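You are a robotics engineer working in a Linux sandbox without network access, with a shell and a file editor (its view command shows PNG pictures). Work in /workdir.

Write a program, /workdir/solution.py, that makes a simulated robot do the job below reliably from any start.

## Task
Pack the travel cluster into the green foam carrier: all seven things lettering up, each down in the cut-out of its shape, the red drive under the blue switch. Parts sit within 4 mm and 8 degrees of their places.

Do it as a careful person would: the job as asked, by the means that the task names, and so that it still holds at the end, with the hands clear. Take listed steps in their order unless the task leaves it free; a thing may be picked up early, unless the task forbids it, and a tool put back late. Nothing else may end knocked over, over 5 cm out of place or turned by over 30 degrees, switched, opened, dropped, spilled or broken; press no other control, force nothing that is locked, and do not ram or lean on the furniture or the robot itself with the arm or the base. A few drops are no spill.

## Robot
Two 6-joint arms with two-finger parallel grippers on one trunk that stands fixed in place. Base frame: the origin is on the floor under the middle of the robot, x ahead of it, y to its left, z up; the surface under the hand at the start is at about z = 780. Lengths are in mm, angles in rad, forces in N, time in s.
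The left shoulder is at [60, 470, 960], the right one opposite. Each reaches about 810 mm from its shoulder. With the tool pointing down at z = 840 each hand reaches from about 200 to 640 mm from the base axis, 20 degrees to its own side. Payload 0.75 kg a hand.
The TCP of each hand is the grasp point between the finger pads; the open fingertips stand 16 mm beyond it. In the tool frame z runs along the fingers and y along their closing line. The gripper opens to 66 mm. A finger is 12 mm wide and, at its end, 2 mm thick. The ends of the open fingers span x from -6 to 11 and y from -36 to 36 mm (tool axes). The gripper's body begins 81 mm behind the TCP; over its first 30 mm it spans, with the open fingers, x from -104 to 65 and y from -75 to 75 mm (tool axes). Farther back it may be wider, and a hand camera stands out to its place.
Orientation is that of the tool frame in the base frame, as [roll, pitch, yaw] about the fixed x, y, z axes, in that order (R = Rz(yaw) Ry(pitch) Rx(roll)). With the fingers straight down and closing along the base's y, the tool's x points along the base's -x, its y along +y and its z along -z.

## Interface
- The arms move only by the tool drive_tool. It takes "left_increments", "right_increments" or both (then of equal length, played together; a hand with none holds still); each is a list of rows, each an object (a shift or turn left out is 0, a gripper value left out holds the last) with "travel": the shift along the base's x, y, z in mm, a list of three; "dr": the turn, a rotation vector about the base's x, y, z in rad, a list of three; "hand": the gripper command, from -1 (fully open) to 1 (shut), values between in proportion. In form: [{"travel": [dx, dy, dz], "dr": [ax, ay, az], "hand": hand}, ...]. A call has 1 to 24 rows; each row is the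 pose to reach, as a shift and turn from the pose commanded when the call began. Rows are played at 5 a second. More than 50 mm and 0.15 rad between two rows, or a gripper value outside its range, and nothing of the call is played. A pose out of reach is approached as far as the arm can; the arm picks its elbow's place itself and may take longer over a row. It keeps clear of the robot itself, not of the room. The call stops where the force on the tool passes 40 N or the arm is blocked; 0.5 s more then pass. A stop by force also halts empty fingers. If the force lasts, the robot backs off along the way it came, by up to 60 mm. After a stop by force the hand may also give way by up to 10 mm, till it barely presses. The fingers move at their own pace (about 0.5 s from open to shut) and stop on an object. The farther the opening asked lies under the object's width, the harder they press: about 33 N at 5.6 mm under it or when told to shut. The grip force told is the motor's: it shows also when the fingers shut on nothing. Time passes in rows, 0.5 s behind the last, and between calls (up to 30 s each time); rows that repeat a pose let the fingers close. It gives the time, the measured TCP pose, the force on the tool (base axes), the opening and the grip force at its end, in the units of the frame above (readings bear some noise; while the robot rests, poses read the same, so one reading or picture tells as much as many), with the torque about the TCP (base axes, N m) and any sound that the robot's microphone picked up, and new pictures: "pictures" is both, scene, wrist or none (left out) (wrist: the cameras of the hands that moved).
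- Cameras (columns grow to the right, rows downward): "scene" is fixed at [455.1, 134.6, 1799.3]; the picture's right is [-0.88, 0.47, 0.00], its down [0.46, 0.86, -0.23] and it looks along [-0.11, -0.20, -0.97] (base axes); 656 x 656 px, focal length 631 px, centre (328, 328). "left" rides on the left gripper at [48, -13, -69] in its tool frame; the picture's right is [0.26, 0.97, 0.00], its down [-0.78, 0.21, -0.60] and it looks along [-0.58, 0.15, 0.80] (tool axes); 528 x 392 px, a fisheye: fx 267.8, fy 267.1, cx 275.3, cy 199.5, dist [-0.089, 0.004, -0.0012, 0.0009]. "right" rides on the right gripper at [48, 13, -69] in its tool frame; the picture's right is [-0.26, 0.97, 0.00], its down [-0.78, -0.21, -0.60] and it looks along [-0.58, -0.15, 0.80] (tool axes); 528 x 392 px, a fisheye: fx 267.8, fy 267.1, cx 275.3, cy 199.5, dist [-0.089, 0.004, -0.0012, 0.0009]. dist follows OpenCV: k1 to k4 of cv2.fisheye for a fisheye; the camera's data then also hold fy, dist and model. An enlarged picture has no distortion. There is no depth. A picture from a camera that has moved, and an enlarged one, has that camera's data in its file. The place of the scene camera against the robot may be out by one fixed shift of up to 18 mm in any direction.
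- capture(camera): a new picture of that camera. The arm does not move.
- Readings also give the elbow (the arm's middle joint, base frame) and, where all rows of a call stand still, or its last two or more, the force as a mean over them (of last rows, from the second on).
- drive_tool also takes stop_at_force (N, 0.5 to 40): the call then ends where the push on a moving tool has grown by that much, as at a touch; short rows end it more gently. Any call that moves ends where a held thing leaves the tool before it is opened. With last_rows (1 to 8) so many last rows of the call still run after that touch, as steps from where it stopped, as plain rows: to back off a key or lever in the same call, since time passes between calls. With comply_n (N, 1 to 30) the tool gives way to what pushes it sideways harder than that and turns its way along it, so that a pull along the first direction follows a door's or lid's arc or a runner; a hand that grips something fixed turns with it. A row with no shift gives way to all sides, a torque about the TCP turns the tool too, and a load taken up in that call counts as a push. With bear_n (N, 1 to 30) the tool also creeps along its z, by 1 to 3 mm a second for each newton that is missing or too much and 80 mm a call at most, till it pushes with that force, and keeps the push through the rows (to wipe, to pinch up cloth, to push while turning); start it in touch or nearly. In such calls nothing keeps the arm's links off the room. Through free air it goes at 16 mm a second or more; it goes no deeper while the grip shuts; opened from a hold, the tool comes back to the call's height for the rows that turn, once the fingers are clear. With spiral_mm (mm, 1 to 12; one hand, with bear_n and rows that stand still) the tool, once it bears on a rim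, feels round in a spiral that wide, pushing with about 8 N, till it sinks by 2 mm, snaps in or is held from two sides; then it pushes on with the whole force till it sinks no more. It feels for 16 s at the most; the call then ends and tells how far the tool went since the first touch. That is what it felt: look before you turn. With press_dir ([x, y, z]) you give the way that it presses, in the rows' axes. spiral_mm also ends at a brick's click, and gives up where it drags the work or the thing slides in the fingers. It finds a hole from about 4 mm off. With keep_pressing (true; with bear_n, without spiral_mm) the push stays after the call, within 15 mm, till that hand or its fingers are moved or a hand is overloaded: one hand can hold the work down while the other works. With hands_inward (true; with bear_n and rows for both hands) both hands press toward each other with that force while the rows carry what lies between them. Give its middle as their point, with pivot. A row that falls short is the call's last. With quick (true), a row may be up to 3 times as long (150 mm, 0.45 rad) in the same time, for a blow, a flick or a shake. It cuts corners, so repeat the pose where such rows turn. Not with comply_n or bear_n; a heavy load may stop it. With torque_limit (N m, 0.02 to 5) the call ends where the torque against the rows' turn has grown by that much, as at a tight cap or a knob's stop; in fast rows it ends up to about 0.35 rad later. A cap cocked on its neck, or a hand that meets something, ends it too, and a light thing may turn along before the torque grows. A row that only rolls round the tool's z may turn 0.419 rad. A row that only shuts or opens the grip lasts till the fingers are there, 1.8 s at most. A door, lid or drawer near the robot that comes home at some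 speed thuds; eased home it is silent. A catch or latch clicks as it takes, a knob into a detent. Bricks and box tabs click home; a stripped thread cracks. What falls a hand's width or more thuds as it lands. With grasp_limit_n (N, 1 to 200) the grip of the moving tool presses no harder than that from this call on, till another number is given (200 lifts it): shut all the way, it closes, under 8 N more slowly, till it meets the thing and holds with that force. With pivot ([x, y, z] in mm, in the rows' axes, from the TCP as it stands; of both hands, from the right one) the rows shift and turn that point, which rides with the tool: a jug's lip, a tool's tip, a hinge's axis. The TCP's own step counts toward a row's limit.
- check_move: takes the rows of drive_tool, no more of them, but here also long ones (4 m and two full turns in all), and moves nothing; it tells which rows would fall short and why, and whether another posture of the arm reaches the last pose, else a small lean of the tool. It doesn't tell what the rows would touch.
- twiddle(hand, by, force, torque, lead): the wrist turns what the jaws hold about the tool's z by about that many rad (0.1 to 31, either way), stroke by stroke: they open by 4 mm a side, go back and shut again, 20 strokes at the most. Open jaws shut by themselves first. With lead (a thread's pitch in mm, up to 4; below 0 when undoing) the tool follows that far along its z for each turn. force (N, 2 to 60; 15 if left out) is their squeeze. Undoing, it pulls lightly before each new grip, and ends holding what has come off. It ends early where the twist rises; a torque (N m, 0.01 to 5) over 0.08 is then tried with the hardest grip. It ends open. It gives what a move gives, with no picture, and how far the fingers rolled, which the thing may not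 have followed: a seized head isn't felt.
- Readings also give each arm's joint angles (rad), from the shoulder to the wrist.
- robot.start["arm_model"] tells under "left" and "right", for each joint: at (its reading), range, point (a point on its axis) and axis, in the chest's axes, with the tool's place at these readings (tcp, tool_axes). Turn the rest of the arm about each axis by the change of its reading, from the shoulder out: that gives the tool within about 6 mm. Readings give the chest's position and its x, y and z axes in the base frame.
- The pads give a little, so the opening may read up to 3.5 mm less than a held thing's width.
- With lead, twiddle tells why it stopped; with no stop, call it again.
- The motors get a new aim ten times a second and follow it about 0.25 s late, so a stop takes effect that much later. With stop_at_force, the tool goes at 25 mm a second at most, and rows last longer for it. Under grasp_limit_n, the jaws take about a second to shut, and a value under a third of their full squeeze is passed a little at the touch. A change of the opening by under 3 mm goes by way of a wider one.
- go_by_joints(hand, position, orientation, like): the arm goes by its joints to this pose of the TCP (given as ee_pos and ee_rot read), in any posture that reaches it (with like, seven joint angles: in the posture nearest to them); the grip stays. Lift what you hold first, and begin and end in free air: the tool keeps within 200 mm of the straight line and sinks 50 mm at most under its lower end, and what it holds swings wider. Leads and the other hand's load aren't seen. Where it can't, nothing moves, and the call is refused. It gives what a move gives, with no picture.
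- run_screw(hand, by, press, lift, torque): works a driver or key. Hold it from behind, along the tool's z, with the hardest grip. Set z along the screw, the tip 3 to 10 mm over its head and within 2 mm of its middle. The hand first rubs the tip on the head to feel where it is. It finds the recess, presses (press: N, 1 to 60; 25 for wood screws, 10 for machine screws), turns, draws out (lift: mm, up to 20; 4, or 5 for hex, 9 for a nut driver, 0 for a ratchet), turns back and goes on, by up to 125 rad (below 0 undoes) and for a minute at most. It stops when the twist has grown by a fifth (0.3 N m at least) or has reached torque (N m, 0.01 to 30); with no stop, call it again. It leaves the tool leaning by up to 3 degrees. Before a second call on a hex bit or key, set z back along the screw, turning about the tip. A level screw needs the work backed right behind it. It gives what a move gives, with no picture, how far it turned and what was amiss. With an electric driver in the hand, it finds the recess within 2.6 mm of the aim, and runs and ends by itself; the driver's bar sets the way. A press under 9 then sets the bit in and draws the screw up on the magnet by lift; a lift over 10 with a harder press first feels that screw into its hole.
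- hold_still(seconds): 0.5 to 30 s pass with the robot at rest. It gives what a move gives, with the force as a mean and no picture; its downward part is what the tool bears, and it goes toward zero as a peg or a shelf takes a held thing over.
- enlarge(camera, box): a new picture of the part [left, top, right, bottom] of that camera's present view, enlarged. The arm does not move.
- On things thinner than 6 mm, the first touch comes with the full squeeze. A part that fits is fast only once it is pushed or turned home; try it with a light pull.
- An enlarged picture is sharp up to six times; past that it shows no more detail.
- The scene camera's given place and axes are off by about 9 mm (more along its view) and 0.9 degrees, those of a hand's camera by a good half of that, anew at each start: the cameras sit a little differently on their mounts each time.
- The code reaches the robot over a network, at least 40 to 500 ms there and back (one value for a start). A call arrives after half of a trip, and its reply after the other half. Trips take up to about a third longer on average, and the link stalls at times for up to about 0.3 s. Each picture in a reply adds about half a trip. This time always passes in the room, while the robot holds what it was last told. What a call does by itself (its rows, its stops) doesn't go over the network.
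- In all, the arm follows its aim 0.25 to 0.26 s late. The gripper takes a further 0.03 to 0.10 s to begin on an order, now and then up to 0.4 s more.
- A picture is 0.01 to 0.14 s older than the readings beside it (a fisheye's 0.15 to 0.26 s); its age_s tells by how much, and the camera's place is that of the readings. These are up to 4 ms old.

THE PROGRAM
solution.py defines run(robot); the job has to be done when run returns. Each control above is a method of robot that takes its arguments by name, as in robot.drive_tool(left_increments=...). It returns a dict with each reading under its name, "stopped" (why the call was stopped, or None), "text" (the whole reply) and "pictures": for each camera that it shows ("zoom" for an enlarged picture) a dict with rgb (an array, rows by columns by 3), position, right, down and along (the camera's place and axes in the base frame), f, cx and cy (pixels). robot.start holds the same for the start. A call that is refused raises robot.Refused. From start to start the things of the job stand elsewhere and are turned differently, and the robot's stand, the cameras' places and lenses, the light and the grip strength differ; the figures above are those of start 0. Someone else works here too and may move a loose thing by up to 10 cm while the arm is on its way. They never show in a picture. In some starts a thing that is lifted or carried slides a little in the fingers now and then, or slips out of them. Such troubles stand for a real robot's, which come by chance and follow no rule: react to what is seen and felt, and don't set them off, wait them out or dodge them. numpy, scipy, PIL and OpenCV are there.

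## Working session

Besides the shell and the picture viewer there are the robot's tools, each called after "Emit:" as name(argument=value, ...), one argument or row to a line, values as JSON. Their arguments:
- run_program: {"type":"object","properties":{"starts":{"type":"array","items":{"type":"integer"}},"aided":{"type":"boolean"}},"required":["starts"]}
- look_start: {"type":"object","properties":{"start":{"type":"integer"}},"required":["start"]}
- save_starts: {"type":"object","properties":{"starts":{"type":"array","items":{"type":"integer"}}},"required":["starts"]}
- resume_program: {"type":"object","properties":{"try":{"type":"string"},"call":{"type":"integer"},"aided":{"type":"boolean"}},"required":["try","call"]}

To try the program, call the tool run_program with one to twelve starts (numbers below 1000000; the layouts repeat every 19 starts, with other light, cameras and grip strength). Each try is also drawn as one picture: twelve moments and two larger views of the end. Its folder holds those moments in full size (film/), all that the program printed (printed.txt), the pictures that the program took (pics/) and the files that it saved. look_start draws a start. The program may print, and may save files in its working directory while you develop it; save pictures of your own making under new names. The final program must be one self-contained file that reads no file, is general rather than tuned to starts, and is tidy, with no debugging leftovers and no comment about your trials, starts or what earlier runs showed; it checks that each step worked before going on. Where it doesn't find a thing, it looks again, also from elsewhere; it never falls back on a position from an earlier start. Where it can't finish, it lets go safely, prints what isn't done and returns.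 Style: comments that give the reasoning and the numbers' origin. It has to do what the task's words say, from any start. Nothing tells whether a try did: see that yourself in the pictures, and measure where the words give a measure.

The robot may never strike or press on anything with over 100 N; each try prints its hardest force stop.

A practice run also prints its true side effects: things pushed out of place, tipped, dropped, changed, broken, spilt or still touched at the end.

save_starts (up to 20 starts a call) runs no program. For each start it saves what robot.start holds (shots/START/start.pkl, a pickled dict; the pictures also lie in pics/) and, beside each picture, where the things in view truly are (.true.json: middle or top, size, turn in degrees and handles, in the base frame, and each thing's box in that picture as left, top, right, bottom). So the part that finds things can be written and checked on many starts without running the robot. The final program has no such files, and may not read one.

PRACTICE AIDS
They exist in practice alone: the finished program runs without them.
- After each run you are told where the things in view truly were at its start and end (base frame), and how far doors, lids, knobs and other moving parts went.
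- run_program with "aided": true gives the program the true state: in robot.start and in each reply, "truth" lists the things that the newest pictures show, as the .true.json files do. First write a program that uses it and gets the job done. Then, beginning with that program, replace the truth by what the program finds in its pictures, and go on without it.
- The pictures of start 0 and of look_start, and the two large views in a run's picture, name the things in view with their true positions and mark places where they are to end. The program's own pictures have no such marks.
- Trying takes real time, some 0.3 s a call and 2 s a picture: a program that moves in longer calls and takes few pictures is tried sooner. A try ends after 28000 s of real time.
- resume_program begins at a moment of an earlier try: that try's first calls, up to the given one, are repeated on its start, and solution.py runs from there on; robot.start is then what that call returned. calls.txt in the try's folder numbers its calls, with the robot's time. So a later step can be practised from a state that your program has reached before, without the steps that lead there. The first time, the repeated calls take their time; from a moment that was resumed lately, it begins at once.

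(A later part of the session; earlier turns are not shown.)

Emit:
run_program(
  starts=[108,112,117,136,103,104,105,106],
)

```text
start 108: the program ran to its end; ended at 466 s after 234 calls; force stops 0; side effects: none; picture: runs/027_start108/film.png
truly, at the start (base frame, mm): green foam carrier middle [415.0, 55.0, 797.0], turned -90.0 degrees; red pocket drive middle [354.0, -271.0, 788.0], turned 109.0 degrees; blue pocket switch middle [382.0, 300.0, 791.0], turned 34.0 degrees; white slim node middle [280.0, 279.0, 791.0], turned -73.0 degrees; white slim node middle [623.0, 62.0, 791.0], turned 90.0 degrees; orange battery middle [554.0, -189.0, 792.0], turned 65.0 degrees; black charger middle [449.0, -315.0, 794.0], turned -148.0 degrees; yellow puck aerial middle [376.0, -409.0, 791.0], turned -14.0 degrees; foam wedge middle [556.0, -313.0, 789.0], turned -90.0 degrees
truly, at the end (base frame, mm): green foam carrier middle [414.0, 52.0, 797.0], turned -90.0 degrees; blue pocket switch middle [437.0, 33.0, 813.0], turned 89.0 degrees; white slim node middle [416.0, 122.0, 814.0], turned 180.0 degrees; white slim node middle [414.0, 185.0, 814.0], turned 0.0 degrees; orange battery middle [365.0, 33.0, 813.0], turned 89.0 degrees; black charger middle [377.0, -67.0, 811.0], turned -90.0 degrees; yellow puck aerial middle [447.0, -68.0, 813.0], turned 19.0 degrees
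truly, parts that move: charge level button slides from 0 (shut) to 1 (open) mm: -0 at the start, -0 to -0 on the way, -0 at the end
All seven things are packed.

start 112: the program ran to its end; ended at 661 s after 340 calls; force stops 0; side effects: none; picture: runs/027_start112/film.png
truly, at the start (base frame, mm): green foam carrier middle [572.0, 125.0, 797.0], turned 3.0 degrees; red pocket drive middle [378.0, -22.0, 788.0], turned -180.0 degrees; blue pocket switch middle [560.0, 397.0, 791.0], turned -106.0 degrees; white slim node middle [452.0, 397.0, 791.0], turned 25.0 degrees; white slim node middle [621.0, -96.0, 791.0], turned 116.0 degrees; orange battery middle [460.0, -149.0, 792.0], turned -127.0 degrees; black charger middle [555.0, -315.0, 794.0], turned 120.0 degrees; yellow puck aerial middle [429.0, -241.0, 791.0], turned 7.0 degrees; foam wedge middle [606.0, -213.0, 789.0], turned -90.0 degrees
truly, at the end (base frame, mm): green foam carrier middle [580.0, 140.0, 797.0], turned 3.0 degrees; blue pocket switch middle [600.0, 164.0, 813.0], turned -177.0 degrees; white slim node middle [450.0, 134.0, 814.0], turned -87.0 degrees; white slim node middle [510.0, 135.0, 814.0], turned 93.0 degrees; orange battery middle [602.0, 92.0, 813.0], turned -177.0 degrees; black charger middle [701.0, 111.0, 811.0], turned -177.0 degrees; yellow puck aerial middle [697.0, 181.0, 813.0], turned 83.0 degrees
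truly, parts that move: charge level button slides from 0 (shut) to 1 (open) mm: -0 at the start, -0 to -0 on the way, -0 at the end
the white node is no longer where it was
All seven things are packed.

start 117: the program ran to its end; ended at 1795 s after 634 calls; force stops 0; side effects: none; picture: runs/027_start117/film.png
truly, at the start (base frame, mm): green foam carrier middle [415.0, -45.0, 797.0], turned -90.0 degrees; red pocket drive middle [290.0, -171.0, 788.0], turned 81.0 degrees; blue pocket switch middle [500.0, 222.0, 791.0], turned 2.0 degrees; white slim node middle [329.0, 229.0, 791.0], turned 90.0 degrees; white slim node middle [530.0, -295.0, 791.0], turned -1.0 degrees; orange battery middle [357.0, -500.0, 792.0], turned -160.0 degrees; black charger middle [582.0, -116.0, 794.0], turned 119.0 degrees; yellow puck aerial middle [373.0, -371.0, 791.0], turned 141.0 degrees; foam wedge middle [556.0, -413.0, 789.0], turned -90.0 degrees; thin foam sliver middle [620.0, -465.0, 781.0], turned -90.0 degrees; router lead usb plug middle [715.0, -240.0, 784.0], turned 37.0 degrees
truly, at the end (base frame, mm): green foam carrier middle [395.0, -30.0, 797.0], turned -80.0 degrees; blue pocket switch middle [421.0, -45.0, 813.0], turned -80.0 degrees; white slim node middle [371.0, 98.0, 814.0], turned 11.0 degrees; white slim node middle [383.0, 40.0, 814.0], turned -170.0 degrees; orange battery middle [352.0, -466.0, 792.0], turned -150.0 degrees; black charger middle [379.0, -156.0, 811.0], turned 100.0 degrees; yellow puck aerial middle [449.0, -143.0, 813.0], turned -175.0 degrees
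truly, parts that move: charge level button slides from 0 (shut) to 1 (open) mm: -0 at the start, -0 to -0 on the way, -0 at the end
the right arm was stopped: stopped in row 10 (right hand): the held thing left the tool; the commanded pose is now the measured one
the orange battery is no longer where it was
the orange battery is no longer where it was
the orange battery is no longer where it was
the orange battery is no longer where it was
the orange battery is no longer where it was
the orange battery lies otherwise than was planned for
the orange battery is no longer where it was
the fingers have shut on nothing
the orange battery is no longer where it was
the orange battery is no longer where it was
Not packed: orange battery

start 136: the program ran to its end; ended at 560 s after 301 calls; force stops 0; side effects: none; picture: runs/027_start136/film.png
truly, at the start (base frame, mm): green foam carrier middle [415.0, -45.0, 797.0], turned -90.0 degrees; red pocket drive middle [290.0, -171.0, 788.0], turned 81.0 degrees; blue pocket switch middle [500.0, 222.0, 791.0], turned 2.0 degrees; white slim node middle [329.0, 229.0, 791.0], turned 90.0 degrees; white slim node middle [530.0, -295.0, 791.0], turned -1.0 degrees; orange battery middle [357.0, -500.0, 792.0], turned -160.0 degrees; black charger middle [582.0, -116.0, 794.0], turned 119.0 degrees; yellow puck aerial middle [373.0, -371.0, 791.0], turned 141.0 degrees; foam wedge middle [556.0, -413.0, 789.0], turned -90.0 degrees; thin foam sliver middle [620.0, -465.0, 781.0], turned -90.0 degrees; router lead usb plug middle [715.0, -240.0, 784.0], turned 37.0 degrees; router power lead middle [735.0, -478.0, 796.0]
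truly, at the end (base frame, mm): green foam carrier middle [396.0, -32.0, 797.0], turned -78.0 degrees; blue pocket switch middle [422.0, -45.0, 813.0], turned -78.0 degrees; white slim node middle [368.0, 96.0, 814.0], turned 12.0 degrees; white slim node middle [382.0, 37.0, 814.0], turned 12.0 degrees; orange battery middle [350.0, -63.0, 813.0], turned -78.0 degrees; black charger middle [383.0, -157.0, 811.0], turned 101.0 degrees; yellow puck aerial middle [453.0, -143.0, 813.0], turned -161.0 degrees
truly, parts that move: charge level button slides from 0 (shut) to 1 (open) mm: -0 at the start, -0 to -0 on the way, -0 at the end
the right arm was stopped: stopped in row 1 (right hand): the held thing left the tool; the commanded pose is now the measured one
the right arm was stopped: stopped in row 21 (right hand): the held thing left the tool; the commanded pose is now the measured one
All seven things are packed.

start 103: the program ran to its end; ended at 672 s after 316 calls; force stops 0; side effects: none; picture: runs/027_start103/film.png
truly, at the start (base frame, mm): green foam carrier middle [469.0, 60.0, 797.0], turned 164.0 degrees; red pocket drive middle [404.0, -173.0, 788.0], turned -70.0 degrees; blue pocket switch middle [457.0, 276.0, 791.0], turned 94.0 degrees; white slim node middle [348.0, 305.0, 791.0], turned -176.0 degrees; white slim node middle [295.0, -118.0, 791.0], turned 149.0 degrees; orange battery middle [351.0, -373.0, 792.0], turned -172.0 degrees; black charger middle [479.0, -176.0, 794.0], turned 11.0 degrees; yellow puck aerial middle [531.0, -263.0, 791.0], turned 80.0 degrees; foam wedge middle [556.0, -363.0, 789.0], turned -90.0 degrees
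truly, at the end (base frame, mm): green foam carrier middle [473.0, 84.0, 797.0], turned 179.0 degrees; blue pocket switch middle [453.0, 61.0, 813.0], turned -1.0 degrees; white slim node middle [543.0, 84.0, 814.0], turned 89.0 degrees; white slim node middle [604.0, 82.0, 814.0], turned 89.0 degrees; orange battery middle [455.0, 133.0, 813.0], turned 179.0 degrees; black charger middle [353.0, 125.0, 811.0], turned 88.0 degrees; yellow puck aerial middle [352.0, 52.0, 813.0], turned 78.0 degrees
truly, parts that move: charge level button slides from 0 (shut) to 1 (open) mm: -0 at the start, -0 to -0 on the way, -0 at the end
the white node lies otherwise than was planned for
the right arm was stopped: stopped in row 4 (right hand): the held thing left the tool; the commanded pose is now the measured one
All seven things are packed.

start 104: the program ran to its end; ended at 713 s after 311 calls; force stops 0; side effects: none; picture: runs/027_start104/film.png
truly, at the start (base frame, mm): green foam carrier middle [510.0, 17.0, 797.0], turned -2.0 degrees; red pocket drive middle [520.0, -163.0, 788.0], turned -17.0 degrees; blue pocket switch middle [437.0, 181.0, 791.0], turned 143.0 degrees; white slim node middle [314.0, 230.0, 791.0], turned -149.0 degrees; white slim node middle [413.0, -173.0, 791.0], turned -50.0 degrees; orange battery middle [482.0, -405.0, 792.0], turned 125.0 degrees; black charger middle [308.0, -190.0, 794.0], turned 118.0 degrees; yellow puck aerial middle [435.0, -283.0, 791.0], turned -24.0 degrees; foam wedge middle [556.0, -413.0, 789.0], turned -90.0 degrees; router lead usb plug middle [715.0, -240.0, 784.0], turned 37.0 degrees
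truly, at the end (base frame, mm): green foam carrier middle [517.0, 9.0, 797.0], turned -4.0 degrees; blue pocket switch middle [539.0, 31.0, 813.0], turned -4.0 degrees; white slim node middle [447.0, 13.0, 814.0], turned -94.0 degrees; white slim node middle [387.0, 17.0, 814.0], turned 86.0 degrees; orange battery middle [535.0, -41.0, 813.0], turned 176.0 degrees; black charger middle [633.0, -37.0, 811.0], turned 86.0 degrees; yellow puck aerial middle [639.0, 34.0, 813.0], turned -85.0 degrees
truly, parts that move: charge level button slides from 0 (shut) to 1 (open) mm: -0 at the start, -0 to -0 on the way, -0 at the end
the right arm was stopped: stopped in row 10 (right hand): the held thing left the tool; the commanded pose is now the measured one
All seven things are packed.

start 105: the program ran to its end; ended at 516 s after 292 calls; force stops 0; side effects: none; picture: runs/027_start105/film.png
truly, at the start (base frame, mm): green foam carrier middle [376.0, 142.0, 797.0], turned -89.0 degrees; red pocket drive middle [327.0, -323.0, 788.0], turned -176.0 degrees; blue pocket switch middle [464.0, 400.0, 791.0], turned 130.0 degrees; white slim node middle [295.0, 397.0, 791.0], turned -159.0 degrees; white slim node middle [534.0, -39.0, 791.0], turned 55.0 degrees; orange battery middle [449.0, -174.0, 792.0], turned -160.0 degrees; black charger middle [453.0, -333.0, 794.0], turned -163.0 degrees; yellow puck aerial middle [335.0, -151.0, 791.0], turned 143.0 degrees; foam wedge middle [556.0, -213.0, 789.0], turned -90.0 degrees
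truly, at the end (base frame, mm): green foam carrier middle [379.0, 146.0, 797.0], turned -90.0 degrees; blue pocket switch middle [404.0, 127.0, 813.0], turned 90.0 degrees; white slim node middle [378.0, 216.0, 814.0], turned -180.0 degrees; white slim node middle [378.0, 276.0, 814.0], turned -180.0 degrees; orange battery middle [328.0, 125.0, 813.0], turned 90.0 degrees; black charger middle [341.0, 25.0, 811.0], turned 0.0 degrees; yellow puck aerial middle [412.0, 25.0, 813.0], turned 150.0 degrees
truly, parts that move: charge level button slides from 0 (shut) to 1 (open) mm: -0 at the start, -0 to -0 on the way, -0 at the end
the yellow aerial lies otherwise than was planned for
the left arm was stopped: stopped in row 1 (left hand): the held thing left the tool; the commanded pose is now the measured one
All seven things are packed.

start 106: the program ran to its end; ended at 874 s after 415 calls; force stops 6, the hardest at 40 N; side effects: none; picture: runs/027_start106/film.png
truly, at the start (base frame, mm): green foam carrier middle [542.0, -63.0, 797.0], turned 7.0 degrees; red pocket drive middle [327.0, -336.0, 788.0], turned -54.0 degrees; blue pocket switch middle [347.0, 127.0, 791.0], turned 18.0 degrees; white slim node middle [540.0, 121.0, 791.0], turned -152.0 degrees; white slim node middle [511.0, -459.0, 791.0], turned -114.0 degrees; orange battery middle [513.0, -336.0, 792.0], turned 135.0 degrees; black charger middle [359.0, -234.0, 794.0], turned -131.0 degrees; yellow puck aerial middle [359.0, -448.0, 791.0], turned 137.0 degrees; foam wedge middle [606.0, -363.0, 789.0], turned -90.0 degrees
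truly, at the end (base frame, mm): green foam carrier middle [543.0, -91.0, 797.0], turned -10.0 degrees; blue pocket switch middle [566.0, -72.0, 813.0], turned -10.0 degrees; white slim node middle [416.0, -67.0, 814.0], turned 80.0 degrees; white slim node middle [474.0, -79.0, 814.0], turned -101.0 degrees; orange battery middle [554.0, -143.0, 813.0], turned 171.0 degrees; black charger middle [654.0, -150.0, 811.0], turned -10.0 degrees; yellow puck aerial middle [667.0, -80.0, 813.0], turned 21.0 degrees
truly, parts that move: charge level button slides from 0 (shut) to 1 (open) mm: -0 at the start, -0 to -0 on the way, -0 at the end
a finger has met something on its way down
a finger has met something on its way down
while clearing the hand: the right arm was stopped: stopped in row 2 (right hand): the force on the tool passed its limit at 40 N (the readings are from after the stop); the commanded pose is now the measured one
a finger has met something on its way down
while clearing the hand: the right arm was stopped: stopped in row 1 (right hand): the force on the tool passed its limit at 40 N (the readings are from after the stop); the commanded pose is now the measured one
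the right arm was stopped: stopped in row 4 (right hand): the force on the tool passed its limit at 40 N (the readings are from after the stop); the commanded pose is now the measured one
a finger has met something on its way down
the right arm was stopped: stopped in row 4 (right hand): the force on the tool passed its limit at 40 N (the readings are from after the stop); the commanded pose is now the measured one
the right arm was stopped: stopped in row 9 (right hand): the held thing left the tool; the commanded pose is now the measured one
a finger has met something on its way down
the right arm was stopped: stopped in row 4 (right hand): the force on the tool passed its limit at 40 N (the readings are from after the stop); the commanded pose is now the measured one
the right arm was stopped: stopped in row 4 (right hand): the force on the tool passed its limit at 40 N (the readings are from after the stop); the commanded pose is now the measured one
a finger has met something on its way down
All seven things are packed.
```

```bash
cd /workdir/runs; grep -nE "^==|^!!|inserted False" 027_start117/log.txt | cut -c1-200; echo; grep -nE "^==|^!!|inserted False" 027_start106/log.txt | cut -c1-200
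```

```text
24:== drag black charger [-26.1 -30.3   0. ] right lean -20 t=42 cpu=4 mem=179
77:== pack white node from [324.7 229.2 780. ] left lean -0 t=158 cpu=11 mem=336
126:== pack yellow aerial from [ 374.9 -371.1  780. ] right lean -0 t=242 cpu=15 mem=336
167:== pack orange battery from [ 359.8 -499.8  780. ] right lean -0 t=302 cpu=17 mem=336
177:!! the right arm was stopped: stopped in row 10 (right hand): the held thing left the tool; the commanded pose is now the measured one
190:== relay orange battery from [ 385.7 -447.8  780. ] to [ 386. -448.] right lean -0 t=328 cpu=20 mem=336
202:!! the orange battery is no longer where it was
265:== pack black charger from [ 556.9 -139.5  780. ] right lean 10 t=415 cpu=30 mem=336
359:== drag carrier [-20.   0.  15.] left lean -0 t=564 cpu=39 mem=340
430:== pack white node from [ 530.8 -294.5  780. ] right lean -10 t=688 cpu=48 mem=340
532:== drag carrier [ 0. 20.  0.] right lean -0 t=870 cpu=59 mem=341
600:== pack red drive from [ 289.2 -172.4  780. ] right lean -0 t=977 cpu=67 mem=341
697:== relay orange battery from [ 464.5 -295.   780. ] to [ 466. -288.] right lean -20 t=1102 cpu=77 mem=341
709:!! the orange battery is no longer where it was
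765:== relay orange battery from [ 461.7 -300.6  780. ] to [ 466. -304.] right lean -0 t=1171 cpu=86 mem=341
777:!! the orange battery is no longer where it was
838:== pack blue switch from [497.  222.5 780. ] left lean -20 t=1241 cpu=97 mem=341
937:== relay orange battery from [ 465.7 -296.2  780. ] to [ 466. -304.] right lean -20 t=1373 cpu=108 mem=341
945:!! the orange battery is no longer where it was
951:== relay orange battery from [ 401.9 -438.5  780. ] to [ 402. -432.] right lean -0 t=1384 cpu=111 mem=341
961:!! the orange battery is no longer where it was
1079:== relay orange battery from [ 399.3 -439.9  780. ] to [ 402. -432.] right lean -20 t=1552 cpu=129 mem=341
1082:!! the orange battery lies otherwise than was planned for
1088:== relay orange battery from [ 370.6 -441.9  780. ] to [ 370. -448.] right lean -0 t=1562 cpu=130 mem=341
1099:!! the orange battery is no longer where it was
1105:== relay orange battery from [ 386.  -447.6  780. ] to [ 386. -432.] right lean -20 t=1574 cpu=133 mem=341
1124:!! the fingers have shut on nothing
1131:== relay orange battery from [ 385.6 -447.4  780. ] to [ 386. -448.] right lean -0 t=1598 cpu=137 mem=341
1143:!! the orange battery is no longer where it was
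1149:== relay orange battery from [ 403.9 -437.4  780. ] to [ 402. -432.] right lean -20 t=1611 cpu=140 mem=341
1155:!! the orange battery is no longer where it was
1275:!! Not packed: orange battery

22:== pack white node from [ 519.2 -453.   780. ] right lean -10 t=41 cpu=5 mem=203
29:!! a finger has met something on its way down
42:== pack white node from [ 519.2 -453.   780. ] right lean 10 t=64 cpu=9 mem=206
49:!! a finger has met something on its way down
50:!! while clearing the hand: the right arm was stopped: stopped in row 2 (right hand): the force on the tool passed its limit at 40 N (the readings are from after the stop); the commanded pose is no
63:== pack white node from [542.6 127.6 780. ] left lean -26 t=88 cpu=12 mem=210
114:== drag carrier [-40. -80. -30.] right lean -20 t=185 cpu=16 mem=216
122:!! a finger has met something on its way down
123:!! while clearing the hand: the right arm was stopped: stopped in row 1 (right hand): the force on the tool passed its limit at 40 N (the readings are from after the stop); the commanded pose is n
135:== drag carrier [-40. -80. -30.] right lean -0 t=224 cpu=20 mem=216
141:!! the right arm was stopped: stopped in row 4 (right hand): the force on the tool passed its limit at 40 N (the readings are from after the stop); the commanded pose is now the measured one
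153:== drag carrier [-40. -80. -30.] right lean -20 t=259 cpu=23 mem=219
160:!! a finger has met something on its way down
172:== drag carrier [-40. -80. -30.] right lean -0 t=291 cpu=26 mem=219
178:!! the right arm was stopped: stopped in row 4 (right hand): the force on the tool passed its limit at 40 N (the readings are from after the stop); the commanded pose is now the measured one
190:== relay black charger from [ 365.4 -230.1  780. ] to [ 418. -320.] right lean -0 t=316 cpu=29 mem=220
211:== drag carrier [ -40. -120.  -15.] right lean -0 t=350 cpu=32 mem=220
234:== pack white node from [ 519.2 -453.   780. ] right lean -0 t=386 cpu=35 mem=220
284:== pack orange battery from [ 520.1 -330.1  780. ] right lean -0 t=464 cpu=38 mem=220
293:!! the right arm was stopped: stopped in row 9 (right hand): the held thing left the tool; the commanded pose is now the measured one
304:== pack orange battery from [ 515.7 -329.5  780. ] right lean -10 t=493 cpu=40 mem=220
348:== pack red drive from [ 334.2 -332.1  780. ] right lean -10 t=572 cpu=42 mem=220
390:== pack black charger from [ 418. -320.  780.] right lean -20 t=647 cpu=44 mem=220
433:== pack yellow aerial from [ 368.5 -443.3  780. ] right lean -26 t=732 cpu=47 mem=220
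473:== relay blue switch from [349.3 132.1 780. ] to [354.  48.] left lean -0 t=812 cpu=50 mem=220
489:== pack blue switch from [354.  48. 780.] right lean -10 t=846 cpu=51 mem=220
527:== drag carrier [43.  99.  10.5] right lean -33 t=921 cpu=53 mem=220
534:!! a finger has met something on its way down
539:== drag carrier [42.9 99.  10.5] right lean -33 t=950 cpu=54 mem=220
544:!! the right arm was stopped: stopped in row 4 (right hand): the force on the tool passed its limit at 40 N (the readings are from after the stop); the commanded pose is now the measured one
549:== drag carrier [42.8 98.9  0. ] right lean -0 t=976 cpu=55 mem=220
557:!! the right arm was stopped: stopped in row 4 (right hand): the force on the tool passed its limit at 40 N (the readings are from after the stop); the commanded pose is now the measured one
562:== drag carrier [-0.8 33.8  8.8] right lean -26 t=1024 cpu=56 mem=220
569:!! a finger has met something on its way down
574:!! All seven things are packed.
```

```bash
cd /workdir/dev; cat parts/30_vision.py
```

```text
# ---------------------------------------------------------------- pictures
# A pixel's tone is (log red/green, log blue/green, log green) less that of the table's wood in the
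# same camera, which takes out colour cast and brightness. Each colour is a line of tones, from
# pale under glare to full, with the range of its log green.

COLOURS = {
    "wood": ([(-0.03, 0.04), (0.1, -0.08)], (-1.3, 0.35)),
    "foam": ([(-0.29, 0.2), (-0.29, 0.13), (-0.38, 0.0)], (-1.2, 0.8)),
    "white": ([(-0.09, 0.2), (-0.3, 0.38), (-0.32, 0.47)], (-0.1, 1.0)),
    "black": ([(0.0, 0.2), (-0.16, 0.31), (-0.3, 0.47)], (-3.0, -0.3)),
    "blue": ([(-0.42, 0.6), (-0.58, 0.75), (-1.1, 1.1)], (-1.6, 0.3)),
    "red": ([(0.25, 0.3), (0.44, 0.27), (0.9, 0.1), (1.4, 0.15)], (-2.0, 0.2)),
    "orange": ([(0.15, 0.05), (0.45, -0.45), (0.6, -0.8), (0.9, -1.4)], (-0.1, 0.5)),
    "yellow": ([(-0.2, -0.12), (-0.18, -0.35), (0.0, -0.6), (0.05, -1.6)], (0.0, 0.9)),
}
TONE_LOW, TONE_STEP, TONE_BINS = np.array([-1.2, -1.8, -2.6]), np.array([0.04, 0.04, 0.1]), (66, 76, 36)


def colour_table():
    """For each bin of tones the number of the nearest colour."""
    tones = TONE_LOW + TONE_STEP * (np.moveaxis(np.indices(TONE_BINS), 0, -1) + 0.5)
    distances = []
    for line, (dark, bright) in COLOURS.values():
        dots = np.vstack([np.linspace(a, b, 12) for a, b in zip(line, line[1:])])
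        off_line = norm(tones[:, :, 0, None, :2] - dots).min(-1)[..., None]
        distances.append(np.hypot(off_line, 0.5 * (tones[..., 2] - np.clip(tones[..., 2], dark, bright))))
    return np.argmin(distances, 0).astype(np.uint8)


COLOUR_TABLE = colour_table()


def tone_bins(tones):
    return np.clip((tones - TONE_LOW) / TONE_STEP, 0, np.array(TONE_BINS) - 1).astype(int)


def sample(image, pixels):
    pixels = np.asarray(pixels, np.float32)
    return cv2.remap(image, pixels[..., 0], pixels[..., 1], cv2.INTER_LINEAR)


def grid(middle, reach, step, z):
    """Points of a level square; rows run along y, columns along x."""
    marks = np.arange(-reach, reach + step / 2, step)
    x, y = np.meshgrid(middle[0] + marks, middle[1] + marks)
    return np.dstack([x, y, np.full_like(x, z)])


def camera_pose(picture):
    axes = np.transpose([picture["right"], picture["down"], picture["along"]])
    return pose(Rotation.from_matrix(axes).as_matrix(), picture["position"])


class View:
    """A picture with the pose of its camera. `clear` marks the pixels that may be judged."""

    def __init__(self, picture, at, wood=None):
        self.pose, self.rgb, self.bend = at, picture["rgb"], picture.get("dist")
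        self.focal = np.array([picture["f"], picture.get("fy", picture["f"])])
        self.centre = np.array([picture["cx"], picture["cy"]])
        self.light = ((self.rgb.astype(np.float32) / 255 + 0.055) / 1.055) ** 2.4
        self.clear = np.ones(self.rgb.shape[:2], np.float32)
        if self.bend is not None:    # the fisheye's circle ends 267 px from its centre
            rows, columns = np.indices(self.clear.shape)
            self.clear[np.hypot(columns - self.centre[0], rows - self.centre[1]) > 261] = 0
        red, green, blue = cv2.split(np.log(cv2.GaussianBlur(self.rgb.astype(np.float32), (0, 0), 0.6) + 6))
        self.tone = np.dstack([red - green, blue - green, green])
        self.wood = self.wood_tone() if wood is None else wood
        self.tone -= self.wood
        self.colours = COLOUR_TABLE[tuple(np.moveaxis(tone_bins(self.tone), -1, 0))]

    def wood_tone(self):
        """The median of what is brown on the table in front of the robot."""
        pixels = self.project(grid((600, 0), 300, 4, TABLE))
        tones = sample(self.tone, pixels)[sample(self.clear, pixels) > 0.99]
        brown = tones[(np.abs(tones[:, :2] - [0.35, -0.5]) < 0.25).all(1)]
        return np.median(brown, 0) if len(brown) > 100 else np.array([0.32, -0.47, 4.75], np.float32)

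    def project(self, points):
        """The pixels of points in the room; `bend` holds a fisheye's four coefficients."""
        seen = apply(inverse(self.pose), points)
        if self.bend is None:
            return seen[..., :2] / np.maximum(seen[..., 2:], 1e-3) * self.focal + self.centre
        angle = np.arctan2(norm(seen[..., :2]), seen[..., 2])
        inside = np.minimum(angle, 1.3) ** 2
        radius = angle * (1 + sum(k * inside ** (i + 1) for i, k in enumerate(self.bend)))
        return unit(seen[..., :2]) * radius[..., None] * self.focal + self.centre

    def at_height(self, at, z):
        """A pose shifted along the line of sight to a height."""
        ray = self.pose[:3, 3] - at[:3, 3]
        return shifted(at, ray * (z - at[2, 3]) / ray[2])

    def shows(self, *colours):
        """An image that is 1 where a pixel has one of these colours."""
        return np.float32([colour in colours for colour in COLOURS])[self.colours]

    def silhouette(self, points):
        """Those of a convex body's points that make its outline, in order."""
        rays = points - self.pose[:3, 3]
        ahead = unit(unit(rays).mean(0))
        across = unit(np.cross(self.pose[:3, 1], ahead))
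        flat = rays @ np.c_[across, np.cross(ahead, across)] / np.maximum(rays @ ahead, 1)[:, None]
        return points[cv2.convexHull(flat.astype(np.float32) * 1000, returnPoints=False)[:, 0]]

    def outline(self, points, sunk_to=-np.inf):
        """Points along a convex body's outline above a height, and at each the way off the body."""
        corners = self.silhouette(np.c_[points[:, :2], np.maximum(points[:, 2], sunk_to)])
        line, ahead = along_edges(corners, 1.5)
        outward = unit(np.cross(ahead, line - self.pose[:3, 3]))
        return line, outward * np.sign(((line - corners.mean(0)) * outward).sum(1))[:, None]

    def beside(self, points, outline):
        """Which points show at least 5 px outside an outline."""
        return (unit(points - self.pose[:3, 3]) @ outline[1].T).max(1) > 5 / self.focal[0]

    def without(self, bodies, margin=3):
        """The same view with what these convex bodies cover left unjudged."""
        other = copy.copy(self)
        other.clear = self.clear.copy()
        for points in bodies:
            line = self.project(self.outline(points)[0])
            line = np.round(np.clip(line, -2000, 2000)).astype(np.int32)
            cv2.fillPoly(other.clear, [line], 0)
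            cv2.polylines(other.clear, [line], True, 0, 2 * margin)
        return other

    def from_above(self, image, points):
        """An image's values at points of the room, and how well each is seen."""
        pixels = self.project(points)
        seen = sample(self.clear, pixels)
        return sample(image, pixels) * seen, seen


# ---------------------------------------------------------------- finding things roughly

def beyond(points, lines):
    """How far each point lies outside the region within lines given as rows (x, y, offset)."""
    return (points[..., :2] @ lines[:, :2].T + lines[:, 2]).max(-1, initial=-np.inf)


def search(view, colour, size, z, middle, reach, step, yaws, edges=np.zeros((0, 3))):
    """Where level rectangles (with one yaw: discs) of a colour lie: [(score, pose)], best first.

    The score is the share of the colour inside the shape, less a fine for the same colour in a
    ring round it; what is hidden, or beyond the table's edges, counts for little."""
    points = grid(middle, reach + size[0] / 2, step, z)
    found, seen = (image * (beyond(points, edges) < 0) for image in view.from_above(view.shows(colour), points))
    found = cv2.morphologyEx(found, cv2.MORPH_CLOSE, np.ones((5, 5)))    # fills in the lettering
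    pad = int((norm(size[:2]) / 2 + 12) / step) + 1
    spots = grid((0, 0), pad * step, step, 0)
    outside = [(np.abs(spots @ turn([0, 0, yaw]))[..., :2] - size[:2] / 2).max(-1) for yaw in yaws]
    if len(yaws) == 1:
        outside = [norm(spots) - size[0] / 2]
    kernels = [[(area / area.sum()).astype(np.float32) for area in (gap < 0, (gap > 4) & (gap < 12))]
               for gap in outside]
    padded = [np.pad(image, pad) for image in (found, seen)]
    out = []
    for left, top, wide, high, area in cv2.connectedComponentsWithStats(np.uint8(found > 0.5))[2][1:]:
        if not 0.2 < area * step ** 2 / (size[0] * size[1]) < 8:
            continue
        parts = [image[top:top + high + 2 * pad, left:left + wide + 2 * pad] for image in padded]
        scores = []
        for pair in kernels:
            (inner, inner_seen), (ring, ring_seen) = (
                [cv2.matchTemplate(part, kernel, cv2.TM_CCORR) for part in parts] for kernel in pair)
            scores.append(inner / (0.7 * inner_seen + 0.3) - 1.5 * ring / (0.7 * ring_seen + 0.3))
        yaw, row, column = np.unravel_index(np.argmax(scores), np.shape(scores))
        place = points[top + row, left + column]
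        if norm(place[:2] - middle[:2]) < reach:
            out.append((np.max(scores), level(*place, yaws[yaw])))
    return sorted(out, key=lambda hit: -hit[0])


def search_thing(view, kind, middle, reach, edges):
    """[(score, pose)] of what may be a thing of this kind on the table."""
    yaws = [0.0] if kind.round else np.arange(0, kind.period, 6 * DEG)
    lift = 0.6 * kind.height     # seen at a slant, the outline lies about this high
    found = search(view, kind.colour, kind.size, TABLE + lift, middle, reach, 2.5, yaws, edges)
    return [(score, raised(at, -lift)) for score, at in found if score > 0.25]


def find_table(view):
    """The table's near edge and its two ends, as rows (x, y, offset) that give distances beyond them.

    The floor is as brown as the table, but has no grain. An end out of view is put where the view ends."""
    points = grid((450, 0), 750, 2, TABLE)
    grey, wood = (view.from_above(image, points)[0] for image in (view.tone[..., 2], view.shows("wood")))
    grain = gaussian_filter(np.minimum(np.abs(gaussian_filter(grey, 1) - gaussian_filter(grey, 2.5)), 0.06), 2)
    grain[grey < -0.7] = 0     # in deep shade it is the camera's noise
    ahead, middle = np.abs(points[..., 0] - 520) < 150, np.abs(points[..., 1]) < 450
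    votes = np.where(grain > 0.45 * np.median(grain[ahead & middle & (wood > 0.5)]), 1, -2) * (wood > 0.5)
    votes[points[..., 0] < 180] = 0     # the robot's chest
    edges = []
    for heading, part in ((90, ahead), (-90, ahead), (180, middle)):
        lines = []
        for outward in about(2, np.radians(heading + np.arange(-3, 3.1, 0.5)))[:, :2, 0]:
            distances = np.maximum((points[part][:, :2] - [520, 0]) @ outward, 0).astype(int)
            sums = np.cumsum(np.bincount(distances, votes[part]))
            lines.append((sums.max(), *outward, 10 - sums.argmax() - 520 * outward[0]))    # the blur adds 10 mm
        edges.append(max(lines)[1:])
        middle &= beyond(points, np.array(edges)) < 0
    return np.array(edges)


# ---------------------------------------------------------------- fitting outlines closely

class Fit(namedtuple("Fit", "pose share count")):
    """Share and count are of the edge points in view that end within about a pixel of an edge."""

    @property
    def quality(self):
        return self.share * min(self.count / 60, 1)


class Probes:
    """Short lines of pixels across a model's edges, from inside to outside."""

    def __init__(self, view, points, outward, width):
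        pixels = view.project(points)
        along = unit(view.project(points + 0.1 * np.cross(outward, unit(points - view.pose[:3, 3]))) - pixels)
        normals = along[:, ::-1] * [1, -1]
        normals *= np.sign(((view.project(points + 0.1 * outward) - pixels) * normals).sum(1))[:, None]
        self.view, self.width = view, width
        self.step = max(0.5, width / 8)
        self.half = int(max(2.5, 0.6 * width) / self.step)     # samples on each side of an edge
        count = int(width / self.step) + self.half
        self.offsets = (np.arange(-count, count) + 0.5) * self.step
        lines = pixels[:, None] + normals[:, None] * self.offsets[:, None]
        keep = sample(view.clear, lines)[:, count - self.half:count + self.half].min(1) > 0.99
        keep &= norm(normals) > 0.5
        self.points, self.pixels, self.normals = points[keep], pixels[keep], normals[keep]
        self.lines, self.along = lines[keep], along[keep]

    def values(self, image):
        return sum(sample(image, self.lines + side * self.along[:, None]) for side in (-1, 0, 1)) / 3

    def drop(self, values):
        """At each place along the lines: the mean just inside less the mean just outside."""
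        sums = np.cumsum(np.insert(values, 0, 0, axis=1), 1) / self.half
        h = self.half
        return 2 * sums[:, h:-h] - sums[:, :-2 * h] - sums[:, 2 * h:]

    def pick(self, strength, least):
        """The offset of the strongest near edge on each line, and whether there is one."""
        places = self.offsets[self.half - 1:-self.half] + self.step / 2
        strength = strength * (self.drop(np.abs(np.gradient(self.values(self.view.clear), axis=1))) == 0)
        best = (strength - 0.4 * least * np.abs(places) / self.width).argmax(1)
        rows = np.arange(len(best))
        offsets, found = places[best], strength[rows, best] > least
        if self.step == 0.5:
            # Blur mixes light evenly, so the edge lies in the middle of the change in light.
            light = self.values(self.view.light)
            change = np.maximum(-(np.diff(light, axis=1) * self.drop(light)[rows, best][:, None]).sum(-1), 0)
            middles = self.offsets[1:] - self.step / 2
            weights = change ** 2 * (np.abs(middles - offsets[:, None]) < 2.2) + 1e-20
            offsets = np.clip((weights * middles).sum(1) / weights.sum(1), offsets - 1.5, offsets + 1.5)
        return offsets, found

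    def colour_edges(self, colour):
        """Edges of a body, by the tones that this very picture shows inside and outside it."""
        bins = tuple(np.moveaxis(tone_bins(self.values(self.view.tone)) // 2, -1, 0))
        is_colour = self.values(self.view.shows(colour))
        sure = self.values(self.view.clear) * np.minimum(np.abs(self.offsets) / self.width, 1)
        counts = []
        for weights in ((self.offsets < 0) * (0.2 + 0.8 * is_colour), (self.offsets > 0) * (1 - 0.8 * is_colour)):
            table = np.zeros(np.array(TONE_BINS) // 2)
            np.add.at(table, bins, weights * sure)
            counts.append(gaussian_filter(table, 0.6)[bins] + 0.01)
        return self.pick(self.drop(counts[0] / (counts[0] + counts[1])), 0.3)

    def dark_edges(self):
        return self.pick(-self.drop(self.values(self.view.tone)[..., 2]), 0.15)

    def foam_edges(self):
        """Edges of the foam's top, which is brighter than the walls and the shell beside it."""
        foam = self.values(self.view.shows("foam", "white"))
        on_foam = np.cumsum(np.insert(foam, 0, 0, axis=1), 1)
        on_foam = (on_foam[:, self.half:-self.half] - on_foam[:, :-2 * self.half]) / self.half > 0.5
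        darker = self.drop(self.values(self.view.tone)[..., 2])
        return self.pick((np.minimum(darker, 0.15) + 0.1 * darker) * on_foam, 0.035)


def fit(view, at, edges, widths, expected, doubt):
    """Move a model's pose till its edges lie on those of the picture.

    edges(at) gives sets of (points, outward, how to find them, their play in mm). `doubt` tells
    how far the model may lie from the expected pose (3 in mm, 3 in rad, in its own axes)."""
    for width in widths:
        sets = []
        for points, outward, find, play in edges(at):
            probes = Probes(view, points, outward, width) if len(points) else None
            if probes and len(probes.points):
                offsets, found = find(probes)
                sets.append((probes.points, probes.pixels + probes.normals * offsets[:, None], probes.normals,
                             found, play * view.focal[0] / norm(probes.points - view.pose[:3, 3])))
        if sum(len(one[0]) for one in sets) < 10:
            return Fit(at, 0.0, 0)
        points, goal, normals, found, play = (np.concatenate(part) for part in zip(*sets))
        points = apply(inverse(at), points)
        for scale in np.array([1.0, 0.5, 0.25, 0.2]) * width:
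            pixels = view.project(apply(at, points))
            miss = ((goal - pixels) * normals).sum(1)
            slope = np.transpose([((view.project(apply(at, points + axis * 0.01)) - pixels) * normals).sum(1)
                                  for axis in np.eye(3)]) / 0.01
            slope = np.c_[slope, np.cross(points, slope)]
            # Neighbouring points err together, so each counts as if it were 1.5 px uncertain or more.
            weights = found / (1 + (miss / (scale + play)) ** 2) / (max(1.5, 0.6 * width) + 2 * play) ** 2
            off = difference(inverse(at) @ expected, np.eye(4))
            step = np.linalg.solve((slope.T * weights) @ slope + np.diag(doubt ** -2.0),
                                   (slope.T * weights) @ miss + off / doubt ** 2)
            at = at @ pose(turn(step[3:]), step[:3])
    good = found & (np.abs(miss) < 1.2 + play)
    return Fit(at, good.mean(), good.sum())


def spread(xy, z, tilt, yaw):
    """How far a pose may be off, given in mm and degrees, for each of its six freedoms."""
    return np.array([xy, xy, z, tilt * DEG, tilt * DEG, yaw * DEG])


def widths_for(view, at, reach):
    """Shrinking search widths in px, for a pose that may be `reach` mm off."""
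    first = np.clip(reach * view.focal[0] / norm(at[:3, 3] - view.pose[:3, 3]), 4, 36)
    return list(np.geomspace(first, 2, int(np.log(first / 2) / 0.35) + 2))


def fit_thing(view, kind, at, doubt, sunk_to=-np.inf):
    """Fit a thing's outline. `sunk_to` is the height of a rim that hides its lower part."""
    def edges(body, at):
        yield *view.outline(apply(at, body), sunk_to), partial(Probes.colour_edges, colour=kind.colour), 0

    shapes = [kind.hull]
    if kind.colour in ("black", "white") and view.bend is not None:
        # Their sides may take on the table's tone, and then only the top stands out.
        shapes.append(kind.hull[kind.hull[:, 2] > kind.height - 2])
    return max((fit(view, at, partial(edges, body), widths_for(view, at, 1.5 * doubt[0]), at, doubt)
                for body in shapes), key=lambda result: result.quality)


def fit_carrier(view, at, doubt, packed=()):
    """Fit the foam's edges. Packed things hide those of their cut-outs, so their outlines stand in."""
    packed = [pocket for pocket in packed if pocket is not DRIVE_POCKET]

    def edges(at):
        things = [view.outline(apply(at @ pocket.floor, pocket.kind.hull), at[2, 3]) for pocket in packed]
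        foam = apply(at, FOAM_EDGES[0]), FOAM_EDGES[1] @ at[:3, :3].T
        for pocket, own in zip([None, *packed], [foam, *things]):
            points, outward = (part[::2 if pocket else 1] for part in own)
            free = np.all([view.beside(points, other) for other in things if other is not own]
                          + [np.ones(len(points))], 0)
            find = partial(Probes.colour_edges, colour=pocket.kind.colour) if pocket else Probes.foam_edges
            yield points[free], outward[free], find, CLEARANCE if pocket else 0

    return fit(view, at, edges, widths_for(view, at, 1.5 * doubt[0]), at, doubt)


def fit_fingers(view, tool, opening):
    """The tool's pose as the hand camera sees it. The camera sits some 5 mm off its given place."""
    points, outward, eye = [], [], apply(inverse(tool), view.pose[:3, 3])
    for side in (-1, 1):
        corners = finger(FINGER_OUTLINE, side, opening)
        middle = corners.mean(0)
        for a, b in zip(corners, corners[1:]):
            line = np.linspace(a, b, int(min(norm(b - a) / 0.4, 30)) + 2)[1:-1]
            away = unit(np.cross(b - a, eye - line))
            points.append(line)
            outward.append(away * np.sign(((line - middle) * away).sum(1))[:, None])
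    points, outward = np.vstack(points), np.vstack(outward)
    across, deep = np.arange(-14, 15, 1.4), np.arange(-24, 25, 3.0)
    shifts = np.array(list(itertools.product(across, across, deep))) @ view.pose[:3, :3].T @ tool[:3, :3]
    # Light, capped a little under the wood's, shows the outline but hardly the finger's own edges.
    bright = np.minimum(np.exp(2 * view.tone[..., 2]), 0.7)
    inner, outer = (sample(bright, view.project(apply(tool, (points + by * outward)[::3] + shifts[:, None])))
                    for by in (-1.2, 1.2))

    def edges(at):
        yield apply(at, points), outward @ at[:3, :3].T, Probes.dark_edges, 0

    fits = [fit(view, tool @ pose(np.eye(3), shift), edges, (5, 3, 2), tool, spread(7, 7, 0.5, 0.5))
            for shift in shifts[np.argsort((inner - outer).mean(1))[:4]]]
    return max(fits, key=lambda result: result.count)


def top_detail(view, kind, at, margin):
    """The fine detail at points on a thing's top that keep a margin, and which of them are in view."""
    points = grid((0, 0), kind.size[:2].max() / 2, 0.5, kind.height).reshape(-1, 3)
    radius = max(kind.radius, margin + 0.5)
    inside = norm(np.maximum(np.abs(points[:, :2]) - kind.size[:2] / 2 + radius, 0)) < radius - margin
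    pixels = view.project(apply(at, points[inside]))[None]
    grey = np.sqrt(view.light.mean(2))
    detail = cv2.GaussianBlur(grey, (0, 0), 1) - cv2.GaussianBlur(grey, (0, 0), 3)
    return sample(detail, pixels)[0], sample(view.clear, pixels)[0] > 0.99


def lettering(view, kind, at):
    """A thing's lettering as a unit vector. It is alike only within about a pixel."""
    return unit(top_detail(view, kind, at, 3.5)[0])


def lettered(view, kind, at):
    """Whether a thing's top bears lettering: from close by that gives 0.035 or more, a blank face under 0.02."""
    detail, seen = top_detail(view, kind, at, 6)
    return seen.mean() < 0.5 or np.percentile(np.abs(detail[seen]), 97) > 0.025


def best_fit(fits):
    """The first very good one of fits made as they are needed, or else the best."""
    best = Fit(None, 0.0, 0)
    for result in fits:
        best = max(best, result, key=lambda one: one.quality)
        if best.quality > 0.86:
            break
    return best


def nudged(at, shift, tilt):
    """A pose, and then others round it to start a fit from."""
    steps = [(0, 0, 0), (shift, 0, 0), (-shift, 0, 0), (0, 0, shift), (0, 0, -shift), (0, shift, 0), (0, -shift, 0)]
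    tilts = [(0, tilt, 0), (0, -tilt, 0), (tilt, 0, 0), (-tilt, 0, 0)] if tilt else []
    return [at @ level(*step) for step in steps] + [at @ pose(turn(np.radians(way)), 0) for way in tilts]


def like(kind, at, near):
    """Of the turns in which a thing looks the same, the one nearest to another pose's."""
    off = yaw_of(at) - yaw_of(near)
    return at @ level(0, 0, 0, (0 if kind.round else wrap(off, kind.period)) - off)


def find_carrier(view, near, reach, doubt, packed=()):
    """The carrier within `reach` of a pose; with no pose, anywhere and either way round."""
    def starts():
        if near is not None:
            yield near
        middle = np.array([480, 0]) if near is None else near[:2, 3]
        yaws = np.arange(-90, 90, 4) * DEG + (0 if near is None else yaw_of(near))
        for _, at in search(view, "foam", FOAM, FOAM_TOP, middle, reach, 5, yaws)[:2]:
            for along, flip in itertools.product((0, -20, 20), (0, np.pi) if near is None else (0,)):
                yield at @ level(along, 0, 0, flip)
        if near is not None:
            for x, y in itertools.product((-22, 0, 22), repeat=2):
                yield near @ level(x, y, 0)

    return best_fit(fit_carrier(view, at, doubt, packed) for at in starts())
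```

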